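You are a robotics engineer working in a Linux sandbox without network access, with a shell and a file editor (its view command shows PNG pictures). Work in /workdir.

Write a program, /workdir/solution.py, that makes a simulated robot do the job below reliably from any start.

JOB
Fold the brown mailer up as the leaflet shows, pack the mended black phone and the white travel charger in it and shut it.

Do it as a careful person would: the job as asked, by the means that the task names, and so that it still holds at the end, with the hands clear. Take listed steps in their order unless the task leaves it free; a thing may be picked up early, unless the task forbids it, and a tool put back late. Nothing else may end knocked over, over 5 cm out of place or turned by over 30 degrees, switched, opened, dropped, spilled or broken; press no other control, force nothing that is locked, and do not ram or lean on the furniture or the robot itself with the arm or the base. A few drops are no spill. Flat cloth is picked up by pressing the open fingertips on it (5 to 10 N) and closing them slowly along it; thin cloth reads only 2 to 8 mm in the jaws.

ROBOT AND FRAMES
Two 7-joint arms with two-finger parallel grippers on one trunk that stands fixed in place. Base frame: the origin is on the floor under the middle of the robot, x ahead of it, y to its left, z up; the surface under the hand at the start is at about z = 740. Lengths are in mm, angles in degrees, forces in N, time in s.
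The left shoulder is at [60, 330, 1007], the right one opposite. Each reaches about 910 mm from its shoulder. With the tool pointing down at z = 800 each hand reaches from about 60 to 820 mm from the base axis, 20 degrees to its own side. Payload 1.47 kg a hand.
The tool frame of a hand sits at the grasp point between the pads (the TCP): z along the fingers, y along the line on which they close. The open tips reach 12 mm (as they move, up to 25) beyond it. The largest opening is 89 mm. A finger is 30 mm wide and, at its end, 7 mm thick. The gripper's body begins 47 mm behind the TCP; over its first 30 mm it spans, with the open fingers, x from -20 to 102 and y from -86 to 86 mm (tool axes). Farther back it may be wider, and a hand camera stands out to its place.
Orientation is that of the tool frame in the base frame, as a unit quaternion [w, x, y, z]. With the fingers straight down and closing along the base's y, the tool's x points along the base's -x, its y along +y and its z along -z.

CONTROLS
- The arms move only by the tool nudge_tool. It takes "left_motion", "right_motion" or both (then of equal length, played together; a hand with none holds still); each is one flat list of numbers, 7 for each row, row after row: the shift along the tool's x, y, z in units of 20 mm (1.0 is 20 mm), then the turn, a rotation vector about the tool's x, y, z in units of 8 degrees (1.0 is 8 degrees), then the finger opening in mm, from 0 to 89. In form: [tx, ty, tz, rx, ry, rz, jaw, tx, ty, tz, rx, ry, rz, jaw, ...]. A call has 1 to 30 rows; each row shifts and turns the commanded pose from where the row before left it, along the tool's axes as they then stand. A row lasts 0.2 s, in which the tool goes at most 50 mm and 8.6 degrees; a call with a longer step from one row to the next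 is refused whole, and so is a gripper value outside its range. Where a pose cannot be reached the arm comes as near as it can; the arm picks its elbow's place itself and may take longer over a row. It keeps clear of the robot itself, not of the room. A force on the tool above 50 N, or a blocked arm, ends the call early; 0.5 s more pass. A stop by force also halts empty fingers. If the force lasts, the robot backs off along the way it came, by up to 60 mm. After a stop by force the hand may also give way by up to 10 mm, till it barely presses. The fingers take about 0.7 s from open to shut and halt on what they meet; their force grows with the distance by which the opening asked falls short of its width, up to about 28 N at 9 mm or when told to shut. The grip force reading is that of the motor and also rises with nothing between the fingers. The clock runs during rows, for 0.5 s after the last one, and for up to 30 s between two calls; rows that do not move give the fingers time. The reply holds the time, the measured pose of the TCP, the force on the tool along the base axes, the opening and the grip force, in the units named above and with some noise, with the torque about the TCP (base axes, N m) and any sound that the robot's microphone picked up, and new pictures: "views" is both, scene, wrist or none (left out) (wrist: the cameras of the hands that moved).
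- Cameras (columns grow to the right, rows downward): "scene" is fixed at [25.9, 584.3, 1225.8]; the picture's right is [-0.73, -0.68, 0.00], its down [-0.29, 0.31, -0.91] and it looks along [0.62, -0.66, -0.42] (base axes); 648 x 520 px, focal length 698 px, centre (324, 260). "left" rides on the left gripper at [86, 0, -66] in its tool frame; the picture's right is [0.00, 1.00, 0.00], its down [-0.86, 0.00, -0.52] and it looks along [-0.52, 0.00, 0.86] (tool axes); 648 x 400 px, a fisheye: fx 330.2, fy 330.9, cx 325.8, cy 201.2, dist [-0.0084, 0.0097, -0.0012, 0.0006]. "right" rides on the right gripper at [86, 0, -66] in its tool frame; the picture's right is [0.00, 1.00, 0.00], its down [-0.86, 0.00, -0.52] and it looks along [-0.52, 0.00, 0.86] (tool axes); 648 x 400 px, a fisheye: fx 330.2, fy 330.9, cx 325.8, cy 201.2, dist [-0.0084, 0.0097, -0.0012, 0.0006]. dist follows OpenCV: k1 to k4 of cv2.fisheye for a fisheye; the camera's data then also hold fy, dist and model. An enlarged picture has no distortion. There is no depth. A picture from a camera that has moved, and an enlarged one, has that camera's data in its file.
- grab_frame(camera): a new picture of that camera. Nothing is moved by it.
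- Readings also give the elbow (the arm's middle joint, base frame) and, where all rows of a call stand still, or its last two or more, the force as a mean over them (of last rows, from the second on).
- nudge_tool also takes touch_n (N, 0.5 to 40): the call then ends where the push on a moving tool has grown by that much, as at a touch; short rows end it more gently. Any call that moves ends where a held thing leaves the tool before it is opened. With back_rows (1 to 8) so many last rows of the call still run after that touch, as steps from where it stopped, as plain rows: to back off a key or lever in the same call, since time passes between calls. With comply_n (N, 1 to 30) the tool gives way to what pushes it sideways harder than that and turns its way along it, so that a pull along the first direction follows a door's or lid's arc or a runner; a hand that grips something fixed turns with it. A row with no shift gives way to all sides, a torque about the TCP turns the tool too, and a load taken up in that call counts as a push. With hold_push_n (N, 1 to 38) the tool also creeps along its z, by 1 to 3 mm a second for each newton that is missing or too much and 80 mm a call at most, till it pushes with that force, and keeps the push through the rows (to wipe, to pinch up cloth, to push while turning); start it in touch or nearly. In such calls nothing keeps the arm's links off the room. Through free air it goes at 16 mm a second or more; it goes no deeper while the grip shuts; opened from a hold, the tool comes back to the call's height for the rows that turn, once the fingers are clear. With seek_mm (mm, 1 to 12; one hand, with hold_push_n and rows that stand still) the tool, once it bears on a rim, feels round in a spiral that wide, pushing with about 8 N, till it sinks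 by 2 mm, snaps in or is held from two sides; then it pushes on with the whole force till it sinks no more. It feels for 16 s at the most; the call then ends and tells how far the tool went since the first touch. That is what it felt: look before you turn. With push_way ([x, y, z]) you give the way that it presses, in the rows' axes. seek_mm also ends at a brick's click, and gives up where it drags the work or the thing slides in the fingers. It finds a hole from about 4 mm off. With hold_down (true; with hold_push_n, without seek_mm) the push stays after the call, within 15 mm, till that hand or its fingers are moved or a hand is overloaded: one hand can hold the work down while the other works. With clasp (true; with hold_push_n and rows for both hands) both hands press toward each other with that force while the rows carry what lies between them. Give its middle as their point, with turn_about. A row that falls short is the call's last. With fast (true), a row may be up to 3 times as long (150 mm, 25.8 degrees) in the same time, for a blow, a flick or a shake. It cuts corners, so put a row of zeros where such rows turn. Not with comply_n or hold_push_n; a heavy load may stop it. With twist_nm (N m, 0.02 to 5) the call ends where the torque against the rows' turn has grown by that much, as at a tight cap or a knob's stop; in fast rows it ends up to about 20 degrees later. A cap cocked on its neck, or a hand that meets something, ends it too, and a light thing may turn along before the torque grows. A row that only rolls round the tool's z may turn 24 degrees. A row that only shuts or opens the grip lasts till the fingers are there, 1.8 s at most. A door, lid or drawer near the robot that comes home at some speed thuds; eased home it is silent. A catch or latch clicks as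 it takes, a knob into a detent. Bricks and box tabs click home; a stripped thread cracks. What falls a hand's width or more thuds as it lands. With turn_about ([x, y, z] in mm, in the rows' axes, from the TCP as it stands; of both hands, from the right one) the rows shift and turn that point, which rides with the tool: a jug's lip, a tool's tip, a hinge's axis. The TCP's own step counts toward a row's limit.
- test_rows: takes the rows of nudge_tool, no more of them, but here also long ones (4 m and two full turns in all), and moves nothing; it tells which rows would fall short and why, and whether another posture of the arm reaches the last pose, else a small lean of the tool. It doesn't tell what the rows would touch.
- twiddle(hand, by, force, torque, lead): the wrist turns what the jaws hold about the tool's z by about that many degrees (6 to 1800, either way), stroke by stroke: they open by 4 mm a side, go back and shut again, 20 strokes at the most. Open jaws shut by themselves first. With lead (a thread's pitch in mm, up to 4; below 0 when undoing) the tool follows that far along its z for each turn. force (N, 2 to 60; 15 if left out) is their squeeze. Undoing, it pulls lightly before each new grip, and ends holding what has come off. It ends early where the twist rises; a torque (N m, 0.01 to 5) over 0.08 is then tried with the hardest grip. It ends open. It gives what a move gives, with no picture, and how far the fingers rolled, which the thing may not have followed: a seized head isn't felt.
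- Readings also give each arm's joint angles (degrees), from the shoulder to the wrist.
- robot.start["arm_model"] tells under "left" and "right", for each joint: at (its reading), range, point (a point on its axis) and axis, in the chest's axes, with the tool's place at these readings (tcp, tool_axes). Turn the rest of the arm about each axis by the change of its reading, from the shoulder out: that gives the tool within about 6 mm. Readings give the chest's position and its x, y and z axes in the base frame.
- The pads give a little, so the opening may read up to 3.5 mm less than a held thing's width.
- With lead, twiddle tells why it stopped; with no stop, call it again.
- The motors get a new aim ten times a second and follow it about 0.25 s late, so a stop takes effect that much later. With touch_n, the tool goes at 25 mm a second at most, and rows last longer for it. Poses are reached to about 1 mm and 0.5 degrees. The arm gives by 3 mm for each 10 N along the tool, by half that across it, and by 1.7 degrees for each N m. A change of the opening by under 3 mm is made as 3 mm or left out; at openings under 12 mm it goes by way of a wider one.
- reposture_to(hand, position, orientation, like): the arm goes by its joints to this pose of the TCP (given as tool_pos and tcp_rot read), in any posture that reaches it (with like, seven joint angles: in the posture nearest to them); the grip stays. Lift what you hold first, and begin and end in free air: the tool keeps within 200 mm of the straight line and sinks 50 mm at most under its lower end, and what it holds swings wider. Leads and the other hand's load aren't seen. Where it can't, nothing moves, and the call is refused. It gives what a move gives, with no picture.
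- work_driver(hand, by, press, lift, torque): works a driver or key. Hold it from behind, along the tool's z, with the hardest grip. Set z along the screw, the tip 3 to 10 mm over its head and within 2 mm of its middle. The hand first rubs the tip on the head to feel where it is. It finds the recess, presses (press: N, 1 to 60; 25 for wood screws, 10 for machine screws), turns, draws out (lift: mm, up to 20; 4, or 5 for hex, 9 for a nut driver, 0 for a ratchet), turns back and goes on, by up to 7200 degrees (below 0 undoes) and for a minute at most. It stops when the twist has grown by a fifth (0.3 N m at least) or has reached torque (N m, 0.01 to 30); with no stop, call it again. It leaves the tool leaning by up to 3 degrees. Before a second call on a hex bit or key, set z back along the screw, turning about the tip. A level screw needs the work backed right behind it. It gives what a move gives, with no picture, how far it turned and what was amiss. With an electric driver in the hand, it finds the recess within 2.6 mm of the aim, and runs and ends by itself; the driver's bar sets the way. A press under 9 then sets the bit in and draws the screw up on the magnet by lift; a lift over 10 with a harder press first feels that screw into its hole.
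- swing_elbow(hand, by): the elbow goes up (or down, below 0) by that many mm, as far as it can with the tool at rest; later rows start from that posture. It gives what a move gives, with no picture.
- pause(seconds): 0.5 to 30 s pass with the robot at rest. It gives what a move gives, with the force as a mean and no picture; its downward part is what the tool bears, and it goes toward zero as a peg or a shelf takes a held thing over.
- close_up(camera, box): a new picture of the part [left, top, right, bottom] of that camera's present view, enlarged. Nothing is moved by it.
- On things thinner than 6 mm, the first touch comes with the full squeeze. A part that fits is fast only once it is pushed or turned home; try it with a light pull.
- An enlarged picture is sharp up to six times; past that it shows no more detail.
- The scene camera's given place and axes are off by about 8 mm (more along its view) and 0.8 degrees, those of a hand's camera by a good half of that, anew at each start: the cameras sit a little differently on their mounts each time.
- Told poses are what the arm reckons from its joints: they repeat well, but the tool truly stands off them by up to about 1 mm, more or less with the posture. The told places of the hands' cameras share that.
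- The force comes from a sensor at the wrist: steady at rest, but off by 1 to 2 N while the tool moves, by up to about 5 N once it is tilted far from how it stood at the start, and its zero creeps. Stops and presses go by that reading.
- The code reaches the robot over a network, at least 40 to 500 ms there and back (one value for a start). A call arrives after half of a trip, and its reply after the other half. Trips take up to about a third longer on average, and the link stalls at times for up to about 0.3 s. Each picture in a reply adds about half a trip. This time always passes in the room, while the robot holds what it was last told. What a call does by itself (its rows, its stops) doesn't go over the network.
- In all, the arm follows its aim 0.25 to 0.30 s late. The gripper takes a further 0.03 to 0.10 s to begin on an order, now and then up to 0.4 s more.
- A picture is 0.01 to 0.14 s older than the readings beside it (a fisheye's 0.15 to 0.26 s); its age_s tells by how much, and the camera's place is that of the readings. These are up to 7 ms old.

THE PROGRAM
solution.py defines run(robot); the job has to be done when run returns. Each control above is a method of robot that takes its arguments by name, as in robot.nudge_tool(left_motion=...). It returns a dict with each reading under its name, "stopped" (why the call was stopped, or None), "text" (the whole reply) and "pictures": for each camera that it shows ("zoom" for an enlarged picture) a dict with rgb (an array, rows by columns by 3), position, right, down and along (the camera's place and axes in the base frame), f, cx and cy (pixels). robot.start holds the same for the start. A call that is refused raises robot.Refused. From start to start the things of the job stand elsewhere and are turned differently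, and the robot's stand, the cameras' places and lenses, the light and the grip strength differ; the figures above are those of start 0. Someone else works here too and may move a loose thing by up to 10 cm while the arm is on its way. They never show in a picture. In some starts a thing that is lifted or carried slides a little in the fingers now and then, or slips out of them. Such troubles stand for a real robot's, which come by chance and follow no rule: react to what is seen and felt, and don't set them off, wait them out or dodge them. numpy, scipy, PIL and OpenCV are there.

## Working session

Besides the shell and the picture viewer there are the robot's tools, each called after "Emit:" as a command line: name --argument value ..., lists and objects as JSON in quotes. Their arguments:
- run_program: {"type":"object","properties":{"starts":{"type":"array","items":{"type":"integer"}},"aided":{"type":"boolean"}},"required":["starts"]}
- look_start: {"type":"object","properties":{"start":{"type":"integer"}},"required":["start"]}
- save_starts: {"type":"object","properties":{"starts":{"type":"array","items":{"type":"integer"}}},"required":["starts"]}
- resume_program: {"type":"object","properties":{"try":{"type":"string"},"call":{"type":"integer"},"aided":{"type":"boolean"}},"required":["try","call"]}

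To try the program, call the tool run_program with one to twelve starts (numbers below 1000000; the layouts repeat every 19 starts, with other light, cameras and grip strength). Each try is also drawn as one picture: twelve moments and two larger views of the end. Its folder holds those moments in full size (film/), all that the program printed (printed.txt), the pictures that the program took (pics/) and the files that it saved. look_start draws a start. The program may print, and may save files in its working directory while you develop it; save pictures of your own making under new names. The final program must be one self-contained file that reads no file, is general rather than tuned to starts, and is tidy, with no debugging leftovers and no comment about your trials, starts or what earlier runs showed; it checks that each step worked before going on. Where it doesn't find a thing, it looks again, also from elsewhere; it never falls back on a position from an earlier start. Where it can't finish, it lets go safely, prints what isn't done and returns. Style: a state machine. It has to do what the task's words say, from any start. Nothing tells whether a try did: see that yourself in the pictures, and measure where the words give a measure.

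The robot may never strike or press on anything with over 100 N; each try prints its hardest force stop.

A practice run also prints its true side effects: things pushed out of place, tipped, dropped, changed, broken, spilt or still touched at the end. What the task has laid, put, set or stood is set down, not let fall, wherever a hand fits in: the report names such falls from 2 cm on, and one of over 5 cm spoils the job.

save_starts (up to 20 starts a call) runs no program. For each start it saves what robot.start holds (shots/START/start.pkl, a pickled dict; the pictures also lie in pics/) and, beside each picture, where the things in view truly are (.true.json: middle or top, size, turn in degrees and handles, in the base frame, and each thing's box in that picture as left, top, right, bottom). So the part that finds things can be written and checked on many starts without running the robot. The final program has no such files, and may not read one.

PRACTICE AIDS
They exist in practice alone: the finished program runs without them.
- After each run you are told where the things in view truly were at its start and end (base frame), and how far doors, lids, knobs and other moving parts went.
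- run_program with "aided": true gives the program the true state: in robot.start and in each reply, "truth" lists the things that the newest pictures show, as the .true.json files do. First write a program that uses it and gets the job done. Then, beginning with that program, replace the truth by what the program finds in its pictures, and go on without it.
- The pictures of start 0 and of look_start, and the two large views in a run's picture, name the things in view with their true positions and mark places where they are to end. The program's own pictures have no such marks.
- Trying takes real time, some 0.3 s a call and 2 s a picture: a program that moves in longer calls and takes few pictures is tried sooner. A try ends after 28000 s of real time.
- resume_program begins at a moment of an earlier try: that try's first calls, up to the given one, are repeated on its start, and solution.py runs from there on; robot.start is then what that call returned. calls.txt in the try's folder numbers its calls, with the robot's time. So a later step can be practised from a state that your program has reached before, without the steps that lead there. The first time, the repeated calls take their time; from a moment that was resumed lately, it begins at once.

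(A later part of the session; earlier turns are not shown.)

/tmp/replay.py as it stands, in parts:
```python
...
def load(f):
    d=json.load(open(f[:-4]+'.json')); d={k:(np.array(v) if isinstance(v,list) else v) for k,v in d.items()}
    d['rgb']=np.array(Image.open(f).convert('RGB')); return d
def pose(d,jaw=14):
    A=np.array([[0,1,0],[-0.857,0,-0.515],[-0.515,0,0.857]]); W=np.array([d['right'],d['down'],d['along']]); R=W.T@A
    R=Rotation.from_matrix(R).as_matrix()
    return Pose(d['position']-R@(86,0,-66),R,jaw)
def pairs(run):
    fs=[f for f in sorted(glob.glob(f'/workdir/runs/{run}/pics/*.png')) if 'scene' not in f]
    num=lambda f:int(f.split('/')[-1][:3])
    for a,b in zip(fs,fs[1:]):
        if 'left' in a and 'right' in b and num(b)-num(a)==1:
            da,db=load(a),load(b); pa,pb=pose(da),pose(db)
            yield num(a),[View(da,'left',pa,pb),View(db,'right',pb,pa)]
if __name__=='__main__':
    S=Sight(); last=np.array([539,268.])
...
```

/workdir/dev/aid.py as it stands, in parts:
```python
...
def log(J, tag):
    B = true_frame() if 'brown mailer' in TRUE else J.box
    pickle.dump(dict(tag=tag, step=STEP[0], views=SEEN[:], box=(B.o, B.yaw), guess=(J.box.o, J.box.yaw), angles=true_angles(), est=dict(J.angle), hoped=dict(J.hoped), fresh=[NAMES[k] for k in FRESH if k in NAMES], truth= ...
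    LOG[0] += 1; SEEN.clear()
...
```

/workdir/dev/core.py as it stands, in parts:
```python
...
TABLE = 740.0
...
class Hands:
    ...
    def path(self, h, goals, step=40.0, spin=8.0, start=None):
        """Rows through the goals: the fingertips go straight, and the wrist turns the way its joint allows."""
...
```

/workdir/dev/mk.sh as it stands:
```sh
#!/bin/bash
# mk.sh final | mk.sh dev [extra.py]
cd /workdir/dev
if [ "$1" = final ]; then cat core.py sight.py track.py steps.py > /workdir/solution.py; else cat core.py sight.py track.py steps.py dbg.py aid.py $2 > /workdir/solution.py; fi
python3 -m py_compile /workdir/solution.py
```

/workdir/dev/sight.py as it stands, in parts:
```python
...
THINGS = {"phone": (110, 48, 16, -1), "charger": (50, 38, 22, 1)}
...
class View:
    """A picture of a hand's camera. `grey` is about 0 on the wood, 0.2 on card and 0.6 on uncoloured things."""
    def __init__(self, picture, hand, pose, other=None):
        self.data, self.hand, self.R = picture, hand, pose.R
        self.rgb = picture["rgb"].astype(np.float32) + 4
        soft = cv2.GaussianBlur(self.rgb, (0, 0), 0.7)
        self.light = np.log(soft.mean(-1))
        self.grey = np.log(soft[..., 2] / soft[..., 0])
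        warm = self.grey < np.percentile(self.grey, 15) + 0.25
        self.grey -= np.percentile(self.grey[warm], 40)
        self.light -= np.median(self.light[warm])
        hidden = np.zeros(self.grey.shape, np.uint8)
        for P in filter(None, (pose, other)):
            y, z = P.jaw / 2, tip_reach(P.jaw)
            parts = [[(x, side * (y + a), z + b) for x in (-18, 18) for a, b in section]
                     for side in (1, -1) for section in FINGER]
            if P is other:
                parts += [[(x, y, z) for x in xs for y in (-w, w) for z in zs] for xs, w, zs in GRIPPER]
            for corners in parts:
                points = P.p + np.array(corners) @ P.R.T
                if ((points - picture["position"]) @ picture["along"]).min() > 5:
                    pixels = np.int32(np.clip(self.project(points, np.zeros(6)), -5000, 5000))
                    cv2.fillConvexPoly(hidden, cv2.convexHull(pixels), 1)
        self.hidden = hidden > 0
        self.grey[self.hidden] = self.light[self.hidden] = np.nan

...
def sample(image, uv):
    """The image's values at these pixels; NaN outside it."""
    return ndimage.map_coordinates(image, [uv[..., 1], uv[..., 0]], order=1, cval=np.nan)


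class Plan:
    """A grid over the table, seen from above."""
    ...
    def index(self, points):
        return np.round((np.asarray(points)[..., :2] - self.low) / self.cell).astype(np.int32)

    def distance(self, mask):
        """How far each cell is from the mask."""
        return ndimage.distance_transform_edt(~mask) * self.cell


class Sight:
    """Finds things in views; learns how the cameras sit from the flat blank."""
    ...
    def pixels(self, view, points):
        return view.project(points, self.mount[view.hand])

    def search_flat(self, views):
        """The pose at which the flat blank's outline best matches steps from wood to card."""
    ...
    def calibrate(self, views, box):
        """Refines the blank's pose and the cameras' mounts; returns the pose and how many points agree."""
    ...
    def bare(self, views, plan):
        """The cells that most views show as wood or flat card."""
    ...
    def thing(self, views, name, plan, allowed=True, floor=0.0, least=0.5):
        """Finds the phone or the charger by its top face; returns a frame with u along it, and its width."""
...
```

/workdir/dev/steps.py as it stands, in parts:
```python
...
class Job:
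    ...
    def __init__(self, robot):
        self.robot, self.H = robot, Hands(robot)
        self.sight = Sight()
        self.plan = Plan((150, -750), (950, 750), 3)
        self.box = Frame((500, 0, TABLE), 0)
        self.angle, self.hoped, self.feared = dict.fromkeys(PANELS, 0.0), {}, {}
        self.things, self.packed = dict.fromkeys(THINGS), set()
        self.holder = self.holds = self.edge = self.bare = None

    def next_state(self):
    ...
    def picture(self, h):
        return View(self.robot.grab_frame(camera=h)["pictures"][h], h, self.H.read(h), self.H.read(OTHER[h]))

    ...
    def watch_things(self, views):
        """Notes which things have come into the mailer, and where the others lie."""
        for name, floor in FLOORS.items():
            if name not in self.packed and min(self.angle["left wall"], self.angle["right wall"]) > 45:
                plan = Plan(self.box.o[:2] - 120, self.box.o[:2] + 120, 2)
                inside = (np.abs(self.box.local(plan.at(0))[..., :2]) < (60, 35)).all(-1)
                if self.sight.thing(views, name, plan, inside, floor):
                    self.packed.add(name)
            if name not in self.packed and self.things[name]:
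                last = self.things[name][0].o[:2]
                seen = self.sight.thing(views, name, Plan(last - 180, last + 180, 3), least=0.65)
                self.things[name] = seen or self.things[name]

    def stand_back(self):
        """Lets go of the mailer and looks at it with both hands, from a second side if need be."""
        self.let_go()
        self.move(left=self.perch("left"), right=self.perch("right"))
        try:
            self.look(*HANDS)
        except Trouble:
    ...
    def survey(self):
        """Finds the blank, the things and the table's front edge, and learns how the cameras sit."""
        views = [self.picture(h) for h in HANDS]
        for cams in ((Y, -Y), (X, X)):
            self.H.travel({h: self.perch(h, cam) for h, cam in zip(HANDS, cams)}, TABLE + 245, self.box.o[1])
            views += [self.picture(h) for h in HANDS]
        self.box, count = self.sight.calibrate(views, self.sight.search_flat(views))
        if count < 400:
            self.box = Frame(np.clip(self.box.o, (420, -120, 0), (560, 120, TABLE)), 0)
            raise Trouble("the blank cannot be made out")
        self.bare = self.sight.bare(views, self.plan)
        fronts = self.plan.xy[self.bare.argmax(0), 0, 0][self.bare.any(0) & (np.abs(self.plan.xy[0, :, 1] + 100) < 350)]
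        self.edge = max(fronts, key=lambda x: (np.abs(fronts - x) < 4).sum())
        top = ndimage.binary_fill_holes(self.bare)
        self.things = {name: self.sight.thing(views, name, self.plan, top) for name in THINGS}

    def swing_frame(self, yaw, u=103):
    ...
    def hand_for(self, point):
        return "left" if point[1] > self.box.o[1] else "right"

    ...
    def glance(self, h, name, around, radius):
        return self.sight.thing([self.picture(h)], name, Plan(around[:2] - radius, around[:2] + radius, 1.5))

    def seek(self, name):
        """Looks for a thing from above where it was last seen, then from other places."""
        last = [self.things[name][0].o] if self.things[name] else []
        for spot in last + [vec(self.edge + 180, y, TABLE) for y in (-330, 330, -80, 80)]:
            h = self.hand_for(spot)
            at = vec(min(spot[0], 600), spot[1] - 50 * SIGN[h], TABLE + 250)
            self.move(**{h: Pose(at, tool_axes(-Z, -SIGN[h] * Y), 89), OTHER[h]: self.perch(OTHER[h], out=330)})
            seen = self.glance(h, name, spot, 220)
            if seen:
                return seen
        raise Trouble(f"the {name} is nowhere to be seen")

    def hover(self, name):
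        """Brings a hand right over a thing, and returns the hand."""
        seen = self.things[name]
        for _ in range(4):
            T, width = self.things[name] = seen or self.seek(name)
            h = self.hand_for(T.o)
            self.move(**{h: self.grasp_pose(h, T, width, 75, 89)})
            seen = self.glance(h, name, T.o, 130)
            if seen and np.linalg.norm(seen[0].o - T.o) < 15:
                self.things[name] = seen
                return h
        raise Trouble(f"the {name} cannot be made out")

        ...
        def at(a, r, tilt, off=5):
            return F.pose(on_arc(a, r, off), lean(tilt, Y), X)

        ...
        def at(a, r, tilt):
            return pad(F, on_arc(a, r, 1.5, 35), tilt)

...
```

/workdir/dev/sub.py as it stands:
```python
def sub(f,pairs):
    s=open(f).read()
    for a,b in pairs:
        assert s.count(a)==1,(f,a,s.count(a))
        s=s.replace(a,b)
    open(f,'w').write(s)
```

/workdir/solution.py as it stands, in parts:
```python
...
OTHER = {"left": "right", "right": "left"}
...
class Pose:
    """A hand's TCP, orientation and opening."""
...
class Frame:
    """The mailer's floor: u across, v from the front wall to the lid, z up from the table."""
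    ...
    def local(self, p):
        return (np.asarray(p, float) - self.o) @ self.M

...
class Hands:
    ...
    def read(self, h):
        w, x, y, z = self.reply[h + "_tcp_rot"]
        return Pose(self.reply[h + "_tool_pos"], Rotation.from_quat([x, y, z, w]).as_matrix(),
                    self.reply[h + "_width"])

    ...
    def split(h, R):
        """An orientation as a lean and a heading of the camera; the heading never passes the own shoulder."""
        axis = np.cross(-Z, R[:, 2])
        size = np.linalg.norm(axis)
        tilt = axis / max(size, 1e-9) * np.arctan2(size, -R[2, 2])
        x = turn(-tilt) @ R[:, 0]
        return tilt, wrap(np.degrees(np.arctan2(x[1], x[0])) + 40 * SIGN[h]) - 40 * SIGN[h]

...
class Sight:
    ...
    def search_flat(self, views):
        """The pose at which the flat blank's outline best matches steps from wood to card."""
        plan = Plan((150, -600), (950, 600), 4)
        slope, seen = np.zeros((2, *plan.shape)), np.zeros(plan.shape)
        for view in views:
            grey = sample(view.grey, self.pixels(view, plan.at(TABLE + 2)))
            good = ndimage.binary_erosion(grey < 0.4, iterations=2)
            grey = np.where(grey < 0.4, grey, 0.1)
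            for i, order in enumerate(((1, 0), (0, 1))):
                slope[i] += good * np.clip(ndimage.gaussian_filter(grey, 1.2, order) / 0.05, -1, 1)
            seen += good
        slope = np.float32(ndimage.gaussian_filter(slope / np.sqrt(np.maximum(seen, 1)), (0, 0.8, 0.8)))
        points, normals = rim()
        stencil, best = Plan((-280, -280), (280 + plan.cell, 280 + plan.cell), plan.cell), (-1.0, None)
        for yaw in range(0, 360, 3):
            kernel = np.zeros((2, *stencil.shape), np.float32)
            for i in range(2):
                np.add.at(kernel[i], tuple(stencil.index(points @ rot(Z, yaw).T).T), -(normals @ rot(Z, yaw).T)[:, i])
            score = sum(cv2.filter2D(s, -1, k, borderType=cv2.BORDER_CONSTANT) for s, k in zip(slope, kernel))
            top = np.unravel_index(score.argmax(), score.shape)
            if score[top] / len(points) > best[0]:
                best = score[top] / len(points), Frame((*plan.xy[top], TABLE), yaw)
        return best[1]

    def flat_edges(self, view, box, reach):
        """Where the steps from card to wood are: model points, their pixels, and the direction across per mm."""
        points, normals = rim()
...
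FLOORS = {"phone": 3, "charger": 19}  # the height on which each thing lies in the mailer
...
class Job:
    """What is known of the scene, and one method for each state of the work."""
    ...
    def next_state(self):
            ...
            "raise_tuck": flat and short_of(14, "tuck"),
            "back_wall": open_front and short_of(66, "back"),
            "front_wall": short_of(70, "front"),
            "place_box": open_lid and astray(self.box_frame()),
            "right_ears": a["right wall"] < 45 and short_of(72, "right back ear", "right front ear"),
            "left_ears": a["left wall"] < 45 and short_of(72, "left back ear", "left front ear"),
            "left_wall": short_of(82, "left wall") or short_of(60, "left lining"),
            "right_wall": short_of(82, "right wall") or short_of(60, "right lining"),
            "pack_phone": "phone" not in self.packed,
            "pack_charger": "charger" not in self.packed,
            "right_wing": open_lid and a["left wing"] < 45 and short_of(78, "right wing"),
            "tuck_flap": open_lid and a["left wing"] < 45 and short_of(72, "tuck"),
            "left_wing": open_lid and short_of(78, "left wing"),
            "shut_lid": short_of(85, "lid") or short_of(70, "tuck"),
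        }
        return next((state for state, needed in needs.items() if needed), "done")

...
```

```bash
cd /workdir/runs/071_start105; cat > /tmp/rp2.py <<'E'
import sys; sys.path.insert(0,'/tmp')
from replay import *
P='/workdir/runs/071_start105/pics/'
views=[]
for a,b,jaw in (('001_left','002_right',89),('009_left','010_right',14),('016_left','018_right',14)):
    da,db=load(P+a+'.png'),load(P+b+'.png'); pa,pb=pose(da,jaw),pose(db,jaw); views+=[View(da,'left',pa,pb),View(db,'right',pb,pa)]
S=Sight(); box,count=S.calibrate(views,S.search_flat(views)); print(box.o,box.yaw,count)
np.set_printoptions(precision=1); print(S.mount)
plan=Plan((150,-750),(950,750),3); bare=S.bare(views,plan); top=ndimage.binary_fill_holes(bare)
t=S.thing(views,'charger',plan,top); print('survey',t[0].o,t[0].yaw,t[1]); last=t[0].o[:2]
for n,vs in pairs('071_start105'):
    if n<20: continue
    seen=S.thing(vs,'charger',Plan(last-180,last+180,3),least=0.65)
    low=S.thing(vs,'charger',Plan(last-180,last+180,3),least=0.2)
    if seen: last=seen[0].o[:2]
    print(n, seen and (seen[0].o,seen[0].yaw,seen[1]), '| low', low and (low[0].o,low[0].yaw,low[1]))
E
python3 /tmp/rp2.py; python3 - <<'E'
from PIL import Image
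P='/workdir/runs/071_start105/pics/'
im=Image.new('RGB',(1296,800))
for i,n in enumerate(('212_left','278_left','342_left','343_right')): im.paste(Image.open(P+n+'.png'),(648*(i%2),400*(i//2)))
im.save('/tmp/m.png')
E
```

```text
[526. -62. 740.] 325.21082871249916 1027
{'left': array([ 0.7,  2. , -9. ,  0.1,  0.3,  0.3]), 'right': array([ 1. , -9.7, -9.8, -0.5,  0.2, -0.2])}
survey [ 816. -105.  740.] 96.0 38
45 None | low None
56 None | low None
76 None | low None
125 None | low None
164 None | low None
170 None | low (array([ 813., -105.,  740.]), np.float64(91.5), 38)
212 None | low (array([ 822., -111.,  740.]), np.float64(1.5), 38)
278 None | low (array([ 834., -117.,  740.]), np.float64(144.0), 22)
320 None | low None
342 None | low None
350 None | low None
358 None | low None
367 None | low None
375 None | low None
384 None | low None
```

View /tmp/m.png

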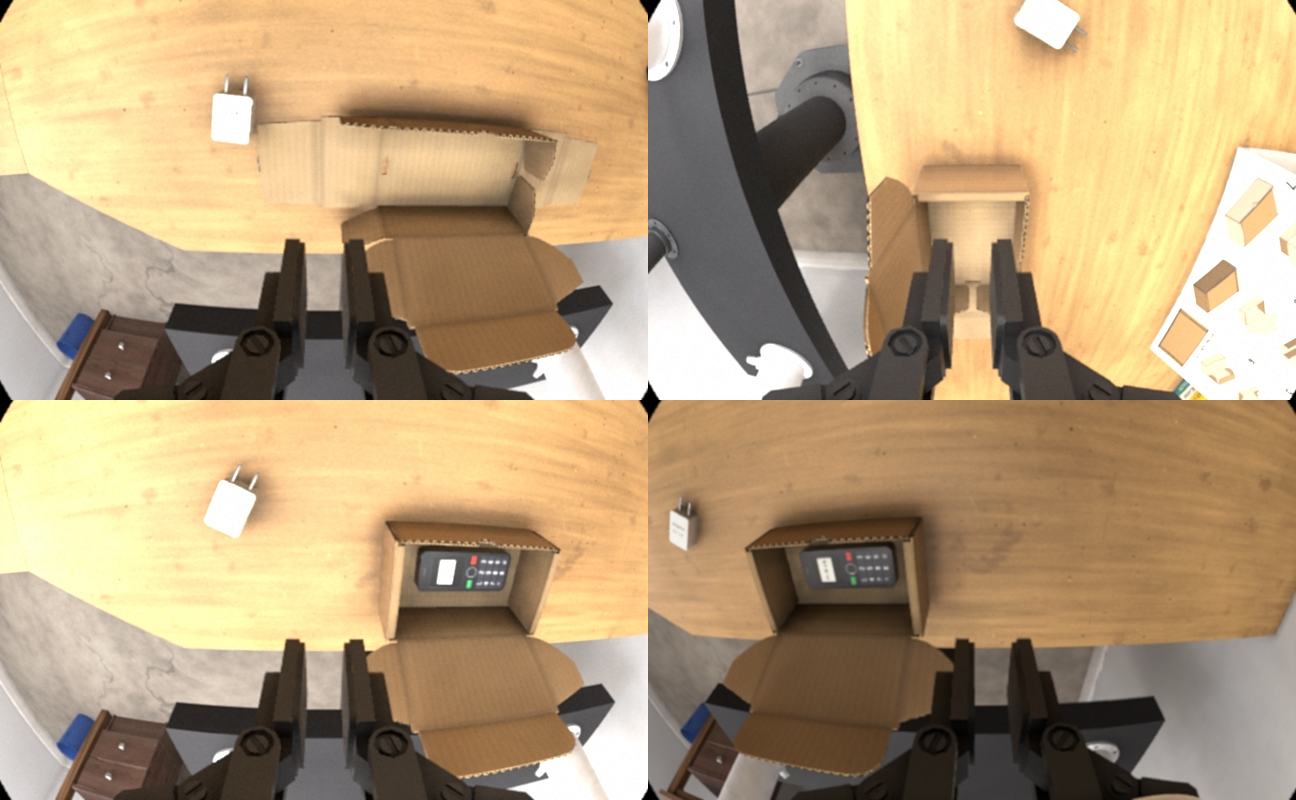

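```bash
cat > /tmp/rp3.py <<'E'
import sys; sys.path.insert(0,'/tmp')
from replay import *
P='/workdir/runs/071_start105/pics/'
views=[]
for a,b,jaw in (('001_left','002_right',89),('009_left','010_right',14),('016_left','018_right',14)):
    da,db=load(P+a+'.png'),load(P+b+'.png'); pa,pb=pose(da,jaw),pose(db,jaw); views+=[View(da,'left',pa,pb),View(db,'right',pb,pa)]
S=Sight(); box,count=S.calibrate(views,S.search_flat(views))
plan=Plan((150,-750),(950,750),3); bare=S.bare(views,plan); top=ndimage.binary_fill_holes(bare)
tiles=[]
for v in views:
    uv=S.pixels(v,plan.at(TABLE+22)); g=sample(v.grey,uv); tiles.append(np.where(np.isnan(g),0,np.clip(60+g*300,1,255)))
    i=plan.index((539,268)); print(v.hand,'charger grey',np.round(g[i[0]-2,i[1]],2),'light',np.round(sample(v.light,uv)[i[0]-2,i[1]],2),'beside',np.round(g[i[0],i[1]+14],2), 'clipped',(v.rgb[...,0]>=258).mean().round(2))
tiles+=[bare*128.+top*127.]; tiles+=[np.fmin.reduce([np.where(t==0,np.nan,t) for t in tiles[:6]])]
t=[np.nan_to_num(x)[::-1,::-1] for x in tiles]
Image.fromarray(np.uint8(np.vstack([np.hstack(t[i:i+2]) for i in range(0,8,2)]))).save('/tmp/m.png')
E
python3 /tmp/rp3.py
```

```text
left charger grey 0.45 light 0.15 beside -0.02 clipped 0.6
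right charger grey 0.64 light 0.46 beside 0.05 clipped 0.0
left charger grey nan light nan beside nan clipped 0.5
right charger grey nan light nan beside nan clipped 0.0
left charger grey 0.39 light 0.14 beside 0.03 clipped 0.51
right charger grey 0.57 light 0.41 beside 0.11 clipped 0.0
```

View /tmp/m.png

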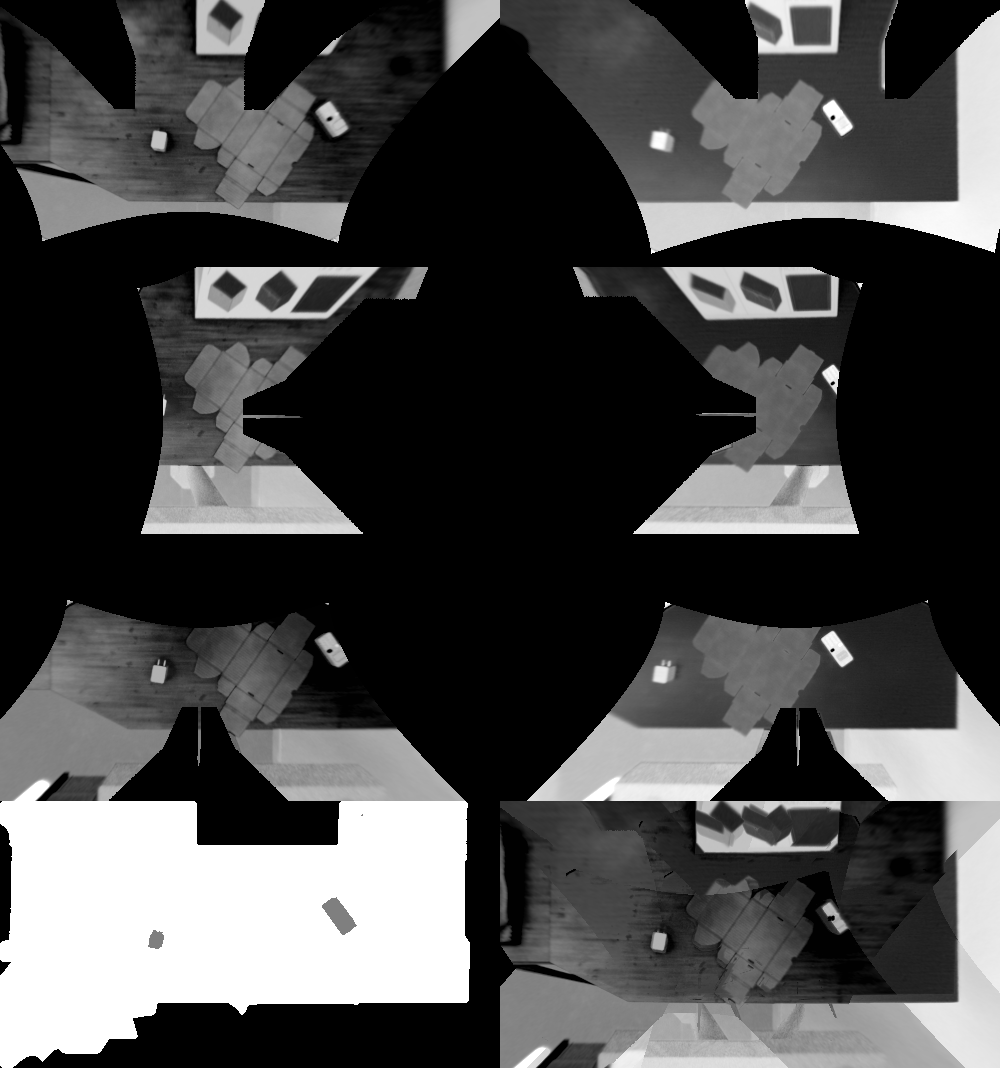

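```bash
cd /workdir/dev; python3 - <<'E'
from sub import sub
sub('sight.py',[
('''        self.light = np.log(soft.mean(-1))
        self.grey = np.log(soft[..., 2] / soft[..., 0])
''','''        self.light = np.log(soft.mean(-1))
        red, green, blue = np.moveaxis(np.log(soft), -1, 0)
        # Where red is burnt out, it follows from how green stands to blue.
        self.grey = blue - np.where(soft[..., 0] > 255, np.maximum(red, green + 0.75 * (green - blue)), red)
''')])
sub('steps.py',[
('''        self.holder = self.holds = self.edge = self.bare = None
''','''        self.holder = self.holds = self.edge = self.bare = None
'''),
('''                last = self.things[name][0].o[:2]
                seen = self.sight.thing(views, name, Plan(last - 180, last + 180, 3), least=0.65)
                self.things[name] = seen or self.things[name]
''','''                last = self.things[name][0].o[:2]
                seen = self.on_table(views, name, Plan(last - 180, last + 180, 3), least=0.65)
                self.things[name] = seen or self.things[name]

    def on_table(self, views, name, plan, least=0.5):
        """Finds a thing within the plan, but only well inside the free table top, so that the leaflet misleads nobody."""
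        inside = self.plan.distance(self.plan.distance(self.bare) > 75) > 100
        allowed = sample(np.float32(inside), self.plan.index(plan.xy)[..., ::-1]) > 0.5
        return self.sight.thing(views, name, plan, allowed, least=least)
'''),
('''        top = ndimage.binary_fill_holes(self.bare)
        self.things = {name: self.sight.thing(views, name, self.plan, top) for name in THINGS}
''','''        self.things = {name: self.on_table(views, name, self.plan) for name in THINGS}
'''),
('''        return self.sight.thing([self.picture(h)], name, Plan(around[:2] - radius, around[:2] + radius, 1.5))
''','''        return self.on_table([self.picture(h)], name, Plan(around[:2] - radius, around[:2] + radius, 1.5))
'''),
('''    def seek(self, name):
        """Looks for a thing from above where it was last seen, then from other places."""
        last = [self.things[name][0].o] if self.things[name] else []
''','''    def seek(self, name, last):
        """Looks for a thing from above where it was last seen, then from other places."""
'''),
('''        """Brings a hand right over a thing, and returns the hand."""
        seen = self.things[name]
        for _ in range(4):
            T, width = self.things[name] = seen or self.seek(name)
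            h = self.hand_for(T.o)
''','''        """Brings a hand right over a thing, and returns the hand. The thing's place counts as unknown till then."""
        seen, self.things[name], last = self.things[name], None, []
        for _ in range(4):
            T, width = seen or self.seek(name, last)
            h, last = self.hand_for(T.o), [T.o]
''')])
E
sed -i 's/"""Finds a thing within the plan, but only well inside the free table top, so that the leaflet misleads nobody."""/"""Finds a thing within the plan, but only well inside the free table top, clear of the leaflet."""/' steps.py
cat load.py | head -40; ./mk.sh final; ls /workdir/shots | wc -l; ls /workdir/shots | tr '\n' ' '
```

```text
exec(open('/workdir/dev/core.py').read()); exec(open('/workdir/dev/sight.py').read()); exec(open('/workdir/dev/track.py').read())
import json,glob,pickle,time,sys
np.set_printoptions(precision=2,suppress=True,linewidth=200)
def quatR(q): return Rotation.from_quat([*q[1:],q[0]]).as_matrix()
def shot(s):
    T={}
    for f in glob.glob(f'/workdir/shots/{s}/pics/*.true.json'):
        d=json.load(open(f)); d=d if isinstance(d,list) else d.get('things',d)
        for t in d: T[t['name']]=t
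    st=pickle.load(open(f'/workdir/shots/{s}/start.pkl','rb'))
    return [View(st['pictures'][h],h,Pose(st[h+'_tool_pos'],quatR(st[h+'_tcp_rot']),89)) for h in HANDS],T
def look(run,i):
    d=pickle.load(open(glob.glob(f'/workdir/runs/{run}/**/look{i:02d}.pkl',recursive=True)[0],'rb'))
    d['V']=[View(v[0],v[1],Pose(*v[2:]) if len(v)>3 else Pose(v[0]['position']-v[2]@vec(86,0,-66),v[2],89),Pose(*d['hands'][OTHER[v[1]]]) if d['tag']=='look' and 'hands' in d else None) for v in d['views']]; d['angles']={**dict.fromkeys(PANELS,0.),**d['angles']}; d['B']=Frame(*d['box']); d['S']=Sight(); d['S'].mount=d['mount']; return d
def bgr(v): return np.ascontiguousarray(v.data['rgb'][...,::-1])
def turbo(a,k=255,o=60): return cv2.applyColorMap(np.nan_to_num(a*k+o).clip(0,255).astype(np.uint8),cv2.COLORMAP_TURBO)

def draw(d,v,B,A,k=2):
    im=cv2.resize(bgr(v),None,fx=k,fy=k,interpolation=cv2.INTER_CUBIC)
    im[cv2.resize(np.uint8(v.hidden),None,fx=k,fy=k,interpolation=0)>0,1]//=2
    p,_=edges_in_sight(A,B.local(v.place(d['S'].mount[v.hand])[0]))
    for q in d['S'].pixels(v,B.world(p)): cv2.circle(im,tuple(np.int32(((q+.5)*k-.5).round())),1,(255,255,0),-1)
    return im
19
0 1 10 11 12 13 14 15 16 17 18 2 3 4 5 6 7 8 9 
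```

```bash
cat > /tmp/ev.py <<'E'
import sys,glob,pickle,numpy as np,types,re
which=sys.argv[1]
src=open('/workdir/solution.py' if which=='new' else '/workdir/dev/old/071/solution.py').read().replace('        return best[1]\n\n\n# Following','        SC[0]=best[0]; return best[1]\n\n\n# Following')
SC=[0]; exec(src)
def mkviews(d): return [View(v[0],v[1],Pose(*v[2:]),Pose(*d['hands'][OTHER[v[1]]]) if d['tag']=='look' else None) for v in d['views']]
for run in sorted(glob.glob('/workdir/runs/066_*')+glob.glob('/workdir/runs/060_*')+glob.glob('/workdir/runs/070_*')):
    fs=sorted(glob.glob(run+'/look*.pkl')); d=pickle.load(open(fs[0],'rb'))
    V=mkviews(d); J=Job.__new__(Job); J.sight=Sight(); J.plan=Plan((150,-750),(950,750),3)
    box,count=J.sight.calibrate(V,J.sight.search_flat(V)); J.bare=J.sight.bare(V,J.plan)
    find=(lambda V,n,p,least=0.5: J.on_table(V,n,p,least)) if which=='new' else (lambda V,n,p,least=0.5: J.sight.thing(V,n,p,ndimage.binary_fill_holes(J.bare) if p is J.plan else True,least=least))
    tr=lambda d,n:[np.array(t['centre'][:2]) for k,t in d['truth'].items() if n in k][0]
    clip=[float((v.rgb[...,0]>=258).mean()) for v in V[4:]]
    s=f"{run[14:]} clip{max(clip):.2f} n{count} box{np.linalg.norm(box.o[:2]-d['box'][0][:2]):.1f}"
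    for n in THINGS:
        t=find(V,n,J.plan); s+=f" {n[0]}:{SC[0]:.2f}/"+(f"{np.linalg.norm(t[0].o[:2]-tr(d,n)):.0f}" if t else 'None')
    s+=' |'
    for f in fs[1:]:
        d=pickle.load(open(f,'rb'))
        if d['tag'] in THINGS:
            n=d['tag']; V=mkviews(d)[-1:]; c=V[0].data['position'][:2]; c=d['hands'][V[0].hand][0][:2]
            t=find(V,n,Plan(c-130,c+130,1.5)); s+=f" {n[0]}{SC[0]:.2f}/"+(f"{np.linalg.norm(t[0].o[:2]-tr(d,n)):.0f}" if t else 'None')
        elif d['step'] in('pack_phone','pack_charger') and len(d['views'])>1 and d['tag']=='look':
            V=mkviews(d)[-2:]; B=Frame(*d['guess']); n=d['step'][5:]
            plan=Plan(B.o[:2]-120,B.o[:2]+120,2); inside=(np.abs(B.local(plan.at(0))[...,:2])<(60,35)).all(-1)
            J.sight.thing(V,n,plan,inside,FLOORS[n],least=0); s+=f" in-{n[0]}{SC[0]:.2f}"
    print(s,flush=True)
E
cd /tmp; (python3 /tmp/ev.py old > /tmp/ev_old.txt 2>&1 &) ; timeout 570 python3 /tmp/ev.py new > /tmp/ev_new.txt 2>&1; cat /tmp/ev_new.txt; echo; sleep 5; sort -t'p' -k2 /tmp/ev_old.txt | grep -v "clip0.0[0-4]"
```

```text
060_start38 clip0.02 n953 box1.0 p:0.77/5 c:0.90/9 | c0.87/9 in-p0.00 p0.88/2 p0.89/1 in-p0.85 c0.87/8 in-c0.95
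060_start40 clip0.00 n1162 box0.6 p:0.71/4 c:0.88/7 | p0.89/2 p0.88/2 c0.89/9 in-p0.02 p0.89/3 in-p0.79 c0.90/9 in-c0.92
060_start43 clip0.01 n883 box0.6 p:0.74/2 c:0.88/8 | p0.88/0 in-p0.00 p0.87/0 in-p0.82 c0.92/7 in-c0.95
060_start44 clip0.00 n1272 box0.8 p:0.68/3 c:0.89/9 | p0.88/2 c0.89/11 in-p0.01 p0.88/2 in-p0.81 c0.90/10 in-c0.93
060_start45 clip0.03 n1101 box1.2 p:0.81/1 c:0.88/9 | p0.89/2 c0.90/9 c0.86/11 c0.90/10 in-p0.02 p0.89/2 in-p0.81 c0.90/10 in-c0.93
060_start47 clip0.00 n1203 box1.2 p:0.78/2 c:0.88/9 | c0.87/9 c0.87/7 in-p0.05 p0.89/2 in-p0.75 c0.87/9 in-c0.91
060_start50 clip0.00 n1028 box0.6 p:0.77/2 c:0.90/8 | p0.88/1 in-p0.01 p0.88/2 in-p0.82 c0.91/8 in-c0.91
060_start51 clip0.00 n1064 box0.9 p:0.78/2 c:0.88/9 | p0.88/1 c0.87/11 in-p0.05 p0.87/2 p0.84/1 in-p0.75 c0.90/10 in-c0.94
060_start52 clip0.00 n1108 box0.7 p:0.78/4 c:0.86/7 | p0.88/2 in-p0.00 p0.88/0 p0.88/2 in-p0.82 c0.87/11 in-c0.93
060_start53 clip0.00 n1185 box1.2 p:0.72/3 c:0.90/9 | p0.88/1 in-p0.08 p0.88/1 p0.88/1 in-p0.73 c0.88/8 in-c0.94
060_start54 clip0.00 n1047 box0.6 p:0.75/1 c:0.86/7 | p0.88/0 c0.87/13 in-p0.00 p0.89/1 in-p0.85 c0.88/14 in-c0.91
060_start74 clip0.06 n1032 box0.2 p:0.75/2 c:0.86/5 | in-p0.03 p0.89/1 in-p0.82 c0.88/11 in-c0.93
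066_start49 clip0.00 n1256 box0.6 p:0.74/1 c:0.88/8 | p0.89/1 c0.90/10 in-p0.00 p0.90/1 in-p0.84 c0.91/8 in-c0.92
066_start57 clip0.00 n1011 box0.3 p:0.76/4 c:0.89/9 | c0.86/8 in-p0.00 p0.89/1 in-p0.85 c0.86/7 in-c0.94
066_start58 clip0.01 n1190 box2.1 p:0.77/7 c:0.89/10 | c0.85/4 in-p0.18 p0.88/4 in-p0.63 c0.86/5 in-c0.95
066_start60 clip0.12 n1204 box1.1 p:0.71/3 c:0.88/8 | p0.88/2 c0.86/13 in-p0.00 p0.89/3 in-p0.81 c0.89/12 in-c0.97
066_start61 clip0.01 n1000 box0.6 p:0.80/3 c:0.84/9 | p0.88/2 c0.85/7 in-p0.00 p0.89/3 in-p0.83 c0.88/7 in-c0.94
066_start64 clip0.00 n1072 box2.8 p:0.76/6 c:0.83/9 | p0.89/1 c0.89/5 in-p0.04 p0.89/1 in-p0.79 c0.89/6 in-c0.96
066_start65 clip0.00 n1259 box0.6 p:0.73/3 c:0.90/9 | p0.87/3 c0.91/11 in-p0.01 p0.87/1 in-p0.81 c0.91/10 in-c0.91
066_start66 clip0.00 n1160 box0.6 p:0.76/2 c:0.89/9 | c0.87/8 in-p0.00 p0.89/1 in-p0.84 c0.87/9 in-c0.92
066_start67 clip0.00 n1100 box1.5 p:0.79/2 c:0.88/8 | p0.89/1 c0.89/8 in-p0.04 p0.89/2 in-p0.83 c0.90/8 in-c0.93
066_start71 clip0.05 n926 box0.3 p:0.83/2 c:0.91/10 | p0.88/2 in-p0.08 p0.88/2 in-p0.74 c0.86/10 in-c0.91
066_start73 clip0.01 n909 box1.3 p:0.77/3 c:0.88/10 | p0.88/3 c0.85/12 in-p0.01 p0.89/2 in-p0.82 c0.87/13 in-c0.93
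066_start75 clip0.00 n1265 box0.4 p:0.77/3 c:0.87/9 | c0.87/7 in-p0.05 p0.88/1 in-p0.78 c0.85/7 in-c0.94
070_start78 clip0.00 n1039 box1.0 p:0.73/6 c:0.89/10 | p0.84/1 p0.80/1 c0.90/8 in-p0.00 p0.85/2 in-p0.82 c0.89/7 in-c0.88
070_start79 clip0.00 n1300 box1.7 p:0.72/3 c:0.90/12 | p0.89/1 c0.84/12 in-p0.00 p0.89/2 in-p0.83 c0.86/11 in-c0.92
070_start81 clip0.00 n1054 box1.1 p:0.71/2 c:0.83/8 | p0.88/1 in-p0.01 p0.87/1 in-p0.82 c0.92/9 in-c0.91
070_start82 clip0.01 n1111 box1.6 p:0.72/4 c:0.89/8 | p0.88/2 c0.92/9 in-p0.01 p0.88/2 in-p0.81 c0.91/10 in-c0.90
070_start83 clip0.00 n1167 box0.5 p:0.79/1 c:0.89/9 | p0.88/1 c0.87/9 in-p0.07 p0.88/1 in-p0.74 c0.88/10 in-c0.97
070_start85 clip0.01 n1101 box1.0 p:0.77/6 c:0.90/9 | c0.84/9 in-p0.01 p0.88/3 in-p0.82 c0.85/9 c0.88/8 c0.85/7 in-c0.92
070_start88 clip0.11 n1045 box1.0 p:0.69/5 c:0.86/9 | p0.88/4 in-p0.00 p0.88/5 in-p0.83 c0.92/10 c0.90/12 in-c0.85
070_start89 clip0.02 n1014 box2.2 p:0.71/2 c:0.91/9 | p0.86/3 c0.90/8 in-p0.00 p0.87/2 in-p0.82 c0.90/8 in-c0.90
070_start90 clip0.00 n1109 box0.7 p:0.76/1 c:0.89/9 | p0.88/3 in-p0.00 p0.88/2 in-p0.85 c0.87/11 in-c0.94
070_start91 clip0.09 n1015 box0.7 p:0.67/0 c:0.90/9 | p0.88/1 in-p0.01 p0.88/2 in-p0.82 c0.87/6 in-c0.86
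070_start92 clip0.03 n987 box1.6 p:0.74/1 c:0.94/10 | p0.88/2 c0.87/12 in-p0.00 p0.88/1 in-p0.84 c0.88/11 in-c0.84
070_start93 clip0.02 n959 box1.0 p:0.78/3 c:0.79/2 | in-p0.00 p0.89/2 in-p0.85 c0.88/8 in-c0.96

066_start71 clip0.05 n926 box0.3 p:0.83/2 c:0.91/10 | p0.88/2 in-p0.08 p0.88/2 in-p0.75 c0.87/10 in-c0.91
060_start74 clip0.06 n1032 box0.2 p:0.74/2 c:0.86/5 | in-p0.02 p0.89/1 in-p0.82 c0.89/11 in-c0.93
070_start91 clip0.09 n1015 box0.7 p:0.67/0 c:0.90/9 | p0.88/1 in-p0.01 p0.88/2 in-p0.82 c0.87/6 in-c0.86
070_start88 clip0.11 n1035 box1.1 p:0.70/5 c:0.86/9 | p0.88/4 in-p0.00 p0.88/5 in-p0.83 c0.91/10 c0.90/12 in-c0.84
066_start60 clip0.12 n1204 box1.1 p:0.70/3 c:0.88/8 | p0.88/2 c0.86/13 in-p0.00 p0.89/3 in-p0.81 c0.89/12 in-c0.97
```

```bash
cat > /tmp/rp4.py <<'E'
import sys,glob,json,pickle,numpy as np
from PIL import Image
src=open('/workdir/solution.py').read().replace('        return best[1]\n\n\n# Following','        SC[0]=best[0]; return best[1]\n\n\n# Following')
SC=[0]; exec(src)
exec(open('/tmp/replay.py').read().split("if __name__")[0].split('\n',3)[3])
def survey(V):
    J=Job.__new__(Job); J.sight=Sight(); J.plan=Plan((150,-750),(950,750),3)
    J.box,J.count=J.sight.calibrate(V,J.sight.search_flat(V)); J.bare=J.sight.bare(V,J.plan)
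    fronts = J.plan.xy[J.bare.argmax(0), 0, 0][J.bare.any(0) & (np.abs(J.plan.xy[0, :, 1] + 100) < 350)]
    J.edge = max(fronts, key=lambda x: (np.abs(fronts - x) < 4).sum()); return J
if sys.argv[1]=='105':
    P='/workdir/runs/071_start105/pics/'; views=[]
    for a,b,jaw in (('001_left','002_right',89),('009_left','010_right',14),('016_left','018_right',14)):
        da,db=load(P+a+'.png'),load(P+b+'.png'); pa,pb=pose(da,jaw),pose(db,jaw); views+=[View(da,'left',pa,pb),View(db,'right',pb,pa)]
    J=survey(views); print(J.box.o,J.box.yaw,J.count,J.edge,J.sight.mount)
    for n in THINGS: t=J.on_table(views,n,J.plan); print(n,t[0].o,round(SC[0],2))
    last=t[0].o[:2]
    for n,vs in pairs('071_start105'):
        if 20<n<350:
            t=J.on_table(vs,'charger',Plan(last-180,last+180,3),0.3); s=SC[0]
            t1=J.on_table(vs[:1],'charger',Plan(last-130,last+130,1.5),0.3)
            print(n,t and t[0].o,round(s,2),'left alone',t1 and t1[0].o,round(SC[0],2))
    Image.fromarray(np.uint8(J.bare*128.+127.*(J.plan.distance(J.plan.distance(J.bare) > 75) > 100))[::-1,::-1]).save('/tmp/m.png')
else:
  for run in sorted(glob.glob('/workdir/runs/070_*'))[::2]:
    fs=sorted(glob.glob(run+'/look*.pkl'))
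    for gain in (1.8,2.3,0.4):
        def mk(d):
            out=[]
            for v in d['views']:
                p=dict(v[0]); g=gain*150/np.percentile(p['rgb'][...,0],70); p['rgb']=np.uint8(np.clip(p['rgb']*g,0,255))
                out.append(View(p,v[1],Pose(*v[2:]),Pose(*d['hands'][OTHER[v[1]]]) if d['tag']=='look' else None))
            return out
        d=pickle.load(open(fs[0],'rb')); V=mk(d); J=survey(V)
        tr=lambda d,n:[np.array(t['centre'][:2]) for k,t in d['truth'].items() if n in k][0]
        s=f"{run[14:]} g{gain} clip{max(float((v.rgb[...,0]>=258).mean()) for v in V[4:]):.2f} n{J.count} box{np.linalg.norm(J.box.o[:2]-d['box'][0][:2]):.1f} edge{J.edge-d['edge']:.0f}"
        for n in THINGS:
            t=J.on_table(V,n,J.plan); s+=f" {n[0]}:{SC[0]:.2f}/"+(f"{np.linalg.norm(t[0].o[:2]-tr(d,n)):.0f}" if t else 'None')
        for f in fs[1:]:
            d=pickle.load(open(f,'rb'))
            if d['tag'] in THINGS:
                n=d['tag']; V=mk(d)[-1:]; c=d['hands'][V[0].hand][0][:2]
                t=J.on_table(V,n,Plan(c-130,c+130,1.5)); s+=f" {n[0]}{SC[0]:.2f}/"+(f"{np.linalg.norm(t[0].o[:2]-tr(d,n)):.0f}" if t else 'None')
            elif d['step'] in('pack_phone','pack_charger') and len(d['views'])>1 and d['tag']=='look':
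                V=mk(d)[-2:]; B=Frame(*d['guess']); n=d['step'][5:]
                plan=Plan(B.o[:2]-120,B.o[:2]+120,2); inside=(np.abs(B.local(plan.at(0))[...,:2])<(60,35)).all(-1)
                J.sight.thing(V,n,plan,inside,FLOORS[n],least=0); s+=f" in-{n[0]}{SC[0]:.2f}"
        print(s,flush=True)
E
cd /tmp; (python3 /tmp/rp4.py stress > /tmp/st.txt 2>&1 &); python3 /tmp/rp4.py 105; sleep 150; cat /tmp/st.txt
```

```text
[526. -62. 740.] 325.4091244433268 977 342 {'left': array([ -2.,  -1., -11.,  -0.,   1.,   0.]), 'right': array([ 3., -9., -9., -0.,  0., -0.])}
phone [ 603. -264.  740.] 0.7
charger [528. 273. 740.] 0.8
45 [528. 273. 740.] 0.79 left alone [527. 275. 740.] 0.85
56 [528. 273. 740.] 0.78 left alone [527. 276. 740.] 0.84
76 [528. 276. 740.] 0.83 left alone [527. 275. 740.] 0.86
125 [528. 276. 740.] 0.82 left alone [527. 276. 740.] 0.84
164 [528. 276. 740.] 0.82 left alone [527. 276. 740.] 0.84
170 None 0.3 left alone None 0.3
212 [528. 276. 740.] 0.83 left alone [527. 275. 740.] 0.87
278 [534. 273. 740.] 0.9 left alone [533. 274. 740.] 0.71
320 [534. 276. 740.] 0.85 left alone [533. 280. 740.] 0.86
342 [534. 276. 740.] 0.84 left alone [533. 280. 740.] 0.88
070_start78 g1.8 clip0.43 n1026 box0.9 edge3 p:0.76/6 c:0.90/10 p0.79/1 p0.74/1 c0.90/8 in-p0.03 p0.82/1 in-p0.78 c0.89/9 in-c0.89
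070_start78 g2.3 clip0.75 n840 box1.7 edge3 p:0.78/4 c:0.62/533 p0.52/3 p0.50/None c0.50/None in-p0.05 p0.53/4 in-p0.71 c0.50/None in-c0.81
070_start78 g0.4 clip0.00 n1007 box1.0 edge0 p:0.73/6 c:0.88/10 p0.85/1 p0.82/1 c0.89/8 in-p0.00 p0.85/2 in-p0.82 c0.89/7 in-c0.89
070_start81 g1.8 clip0.45 n1029 box1.1 edge0 p:0.72/2 c:0.79/8 p0.88/1 in-p0.03 p0.87/1 in-p0.78 c0.92/9 in-c0.90
070_start81 g2.3 clip0.76 n923 box1.1 edge0 p:0.65/2 c:0.70/664 p0.74/1 in-p0.03 p0.82/1 in-p0.75 c0.50/None in-c0.86
070_start81 g0.4 clip0.00 n1038 box1.0 edge0 p:0.69/2 c:0.77/8 p0.88/1 in-p0.01 p0.87/1 in-p0.81 c0.92/9 in-c0.92
070_start83 g1.8 clip0.50 n1149 box0.5 edge0 p:0.79/1 c:0.91/9 p0.88/1 c0.88/9 in-p0.08 p0.89/1 in-p0.73 c0.89/10 in-c0.98
070_start83 g2.3 clip0.79 n829 box0.6 edge3 p:0.80/1 c:0.91/9 p0.85/1 c0.89/9 in-p0.07 p0.86/1 in-p0.75 c0.90/10 in-c0.96
070_start83 g0.4 clip0.00 n1147 box0.6 edge-3 p:0.78/1 c:0.87/9 p0.88/1 c0.87/9 in-p0.07 p0.88/1 in-p0.73 c0.88/10 in-c0.97
070_start88 g1.8 clip0.48 n992 box1.1 edge0 p:0.70/5 c:0.87/9 p0.89/4 in-p0.00 p0.88/3 in-p0.83 c0.91/10 c0.90/12 in-c0.86
070_start88 g2.3 clip0.81 n847 box1.4 edge0 p:0.73/2 c:0.66/534 p0.82/4 in-p0.01 p0.78/4 in-p0.83 c0.50/None c0.90/12 in-c0.85
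070_start88 g0.4 clip0.00 n1010 box1.1 edge0 p:0.69/5 c:0.87/9 p0.88/4 in-p0.00 p0.87/5 in-p0.82 c0.91/10 c0.90/12 in-c0.86
070_start90 g1.8 clip0.49 n1083 box0.8 edge0 p:0.78/1 c:0.90/9 p0.88/2 in-p0.01 p0.88/2 in-p0.83 c0.86/11 in-c0.94
070_start90 g2.3 clip0.68 n871 box1.0 edge3 p:0.76/1 c:0.91/9 p0.83/3 in-p0.01 p0.86/2 in-p0.84 c0.87/11 in-c0.90
070_start90 g0.4 clip0.00 n1082 box0.7 edge0 p:0.75/1 c:0.88/9 p0.88/3 in-p0.00 p0.88/2 in-p0.85 c0.87/11 in-c0.95
070_start92 g1.8 clip0.48 n956 box1.6 edge0 p:0.77/1 c:0.95/10 p0.88/2 c0.87/12 in-p0.01 p0.88/2 in-p0.82 c0.88/13 in-c0.83
070_start92 g2.3 clip0.80 n944 box1.5 edge3 p:0.80/1 c:0.95/10 p0.81/2 c0.86/12 in-p0.04 p0.82/1 in-p0.79 c0.87/11 in-c0.83
070_start92 g0.4 clip0.00 n969 box1.6 edge0 p:0.74/1 c:0.93/10 p0.88/2 c0.88/12 in-p0.00 p0.88/2 in-p0.82 c0.89/11 in-c0.85
```

View /tmp/m.png

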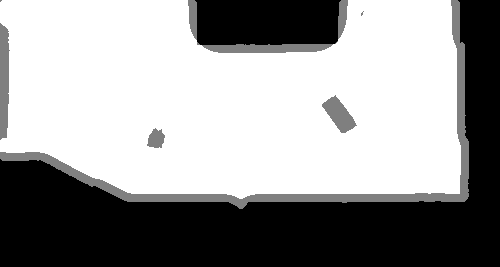

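```bash
cd /workdir/dev; sed -i 's/self.plan.distance(self.plan.distance(self.bare) > 75) > 100/self.plan.distance(self.plan.distance(self.bare) > 50) > 90/' steps.py; ./mk.sh final; sed -i 's/for gain in (1.8,2.3,0.4)/for gain in (2.0,2.3)/' /tmp/rp4.py; (python3 /tmp/ev.py new > /tmp/ev_new2.txt 2>&1 &); python3 /tmp/rp4.py stress; sleep 100; wc -l /tmp/ev_new2.txt; diff /tmp/ev_new.txt /tmp/ev_new2.txt | head
```

```text
070_start78 g2.0 clip0.66 n1006 box0.6 edge3 p:0.79/4 c:0.90/10 p0.68/1 p0.57/2 c0.90/8 in-p0.06 p0.70/1 in-p0.75 c0.89/9 in-c0.87
070_start78 g2.3 clip0.75 n840 box1.7 edge3 p:0.78/4 c:0.51/670 p0.52/3 p0.50/None c0.50/None in-p0.05 p0.53/4 in-p0.71 c0.50/None in-c0.81
070_start81 g2.0 clip0.65 n1031 box1.0 edge0 p:0.72/2 c:0.71/669 p0.87/1 in-p0.06 p0.87/1 in-p0.75 c0.50/None in-c0.88
070_start81 g2.3 clip0.76 n923 box1.1 edge0 p:0.65/2 c:0.70/664 p0.74/1 in-p0.03 p0.82/1 in-p0.75 c0.50/None in-c0.86
070_start83 g2.0 clip0.72 n1123 box0.5 edge0 p:0.79/1 c:0.91/9 p0.87/0 c0.88/9 in-p0.08 p0.88/1 in-p0.74 c0.89/10 in-c0.96
070_start83 g2.3 clip0.79 n829 box0.6 edge3 p:0.80/1 c:0.91/9 p0.85/1 c0.89/9 in-p0.07 p0.86/1 in-p0.75 c0.90/10 in-c0.96
070_start88 g2.0 clip0.73 n1004 box1.2 edge0 p:0.69/5 c:0.85/9 p0.89/4 in-p0.00 p0.88/3 in-p0.84 c0.91/10 c0.90/12 in-c0.85
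070_start88 g2.3 clip0.81 n847 box1.4 edge0 p:0.73/2 c:0.66/534 p0.82/4 in-p0.01 p0.78/4 in-p0.83 c0.50/None c0.57/23 in-c0.85
070_start90 g2.0 clip0.63 n1065 box0.6 edge3 p:0.78/2 c:0.92/9 p0.88/3 in-p0.00 p0.88/2 in-p0.83 c0.85/10 in-c0.93
070_start90 g2.3 clip0.68 n871 box1.0 edge3 p:0.76/1 c:0.91/9 p0.83/3 in-p0.01 p0.86/2 in-p0.84 c0.87/11 in-c0.90
070_start92 g2.0 clip0.72 n952 box1.6 edge3 p:0.78/1 c:0.95/10 p0.87/2 c0.86/12 in-p0.03 p0.87/1 in-p0.81 c0.87/11 in-c0.85
070_start92 g2.3 clip0.80 n944 box1.5 edge3 p:0.80/1 c:0.95/10 p0.81/2 c0.86/12 in-p0.04 p0.82/1 in-p0.79 c0.87/11 in-c0.83
32 /tmp/ev_new2.txt
33,36d32
< 070_start90 clip0.00 n1109 box0.7 p:0.76/1 c:0.89/9 | p0.88/3 in-p0.00 p0.88/2 in-p0.85 c0.87/11 in-c0.94
< 070_start91 clip0.09 n1015 box0.7 p:0.67/0 c:0.90/9 | p0.88/1 in-p0.01 p0.88/2 in-p0.82 c0.87/6 in-c0.86
< 070_start92 clip0.03 n987 box1.6 p:0.74/1 c:0.94/10 | p0.88/2 c0.87/12 in-p0.00 p0.88/1 in-p0.84 c0.88/11 in-c0.84
< 070_start93 clip0.02 n959 box1.0 p:0.78/3 c:0.79/2 | in-p0.00 p0.89/2 in-p0.85 c0.88/8 in-c0.96
```

```bash
cat > /tmp/rp5.py <<'E'
import sys,glob,pickle,numpy as np
sys.path.insert(0,'/workdir'); from solution import *
from PIL import Image
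rows=[]
for run,gain in (('070_start81',2.0),('070_start78',2.3)):
  for f in sorted(glob.glob(f'/workdir/runs/{run}/look*.pkl'))[::-1]:
    d=pickle.load(open(f,'rb'))
    if d['tag']=='charger':
        v=d['views'][-1]; p=dict(v[0]); g=gain*150/np.percentile(p['rgb'][...,0],70); p['rgb']=np.uint8(np.clip(p['rgb']*g,0,255))
        V=View(p,v[1],Pose(*v[2:])); G=np.uint8(np.nan_to_num(np.clip(60+V.grey*300,0,255))); L=np.uint8(np.nan_to_num(np.clip(128+V.light*300,0,255)))
        rows.append(np.hstack([p['rgb'],np.dstack([G]*3),np.dstack([L]*3)])); break
Image.fromarray(np.vstack(rows)).resize((1296,533)).save('/tmp/m.png')
E
python3 /tmp/rp5.py
```

```text
(no output)
```

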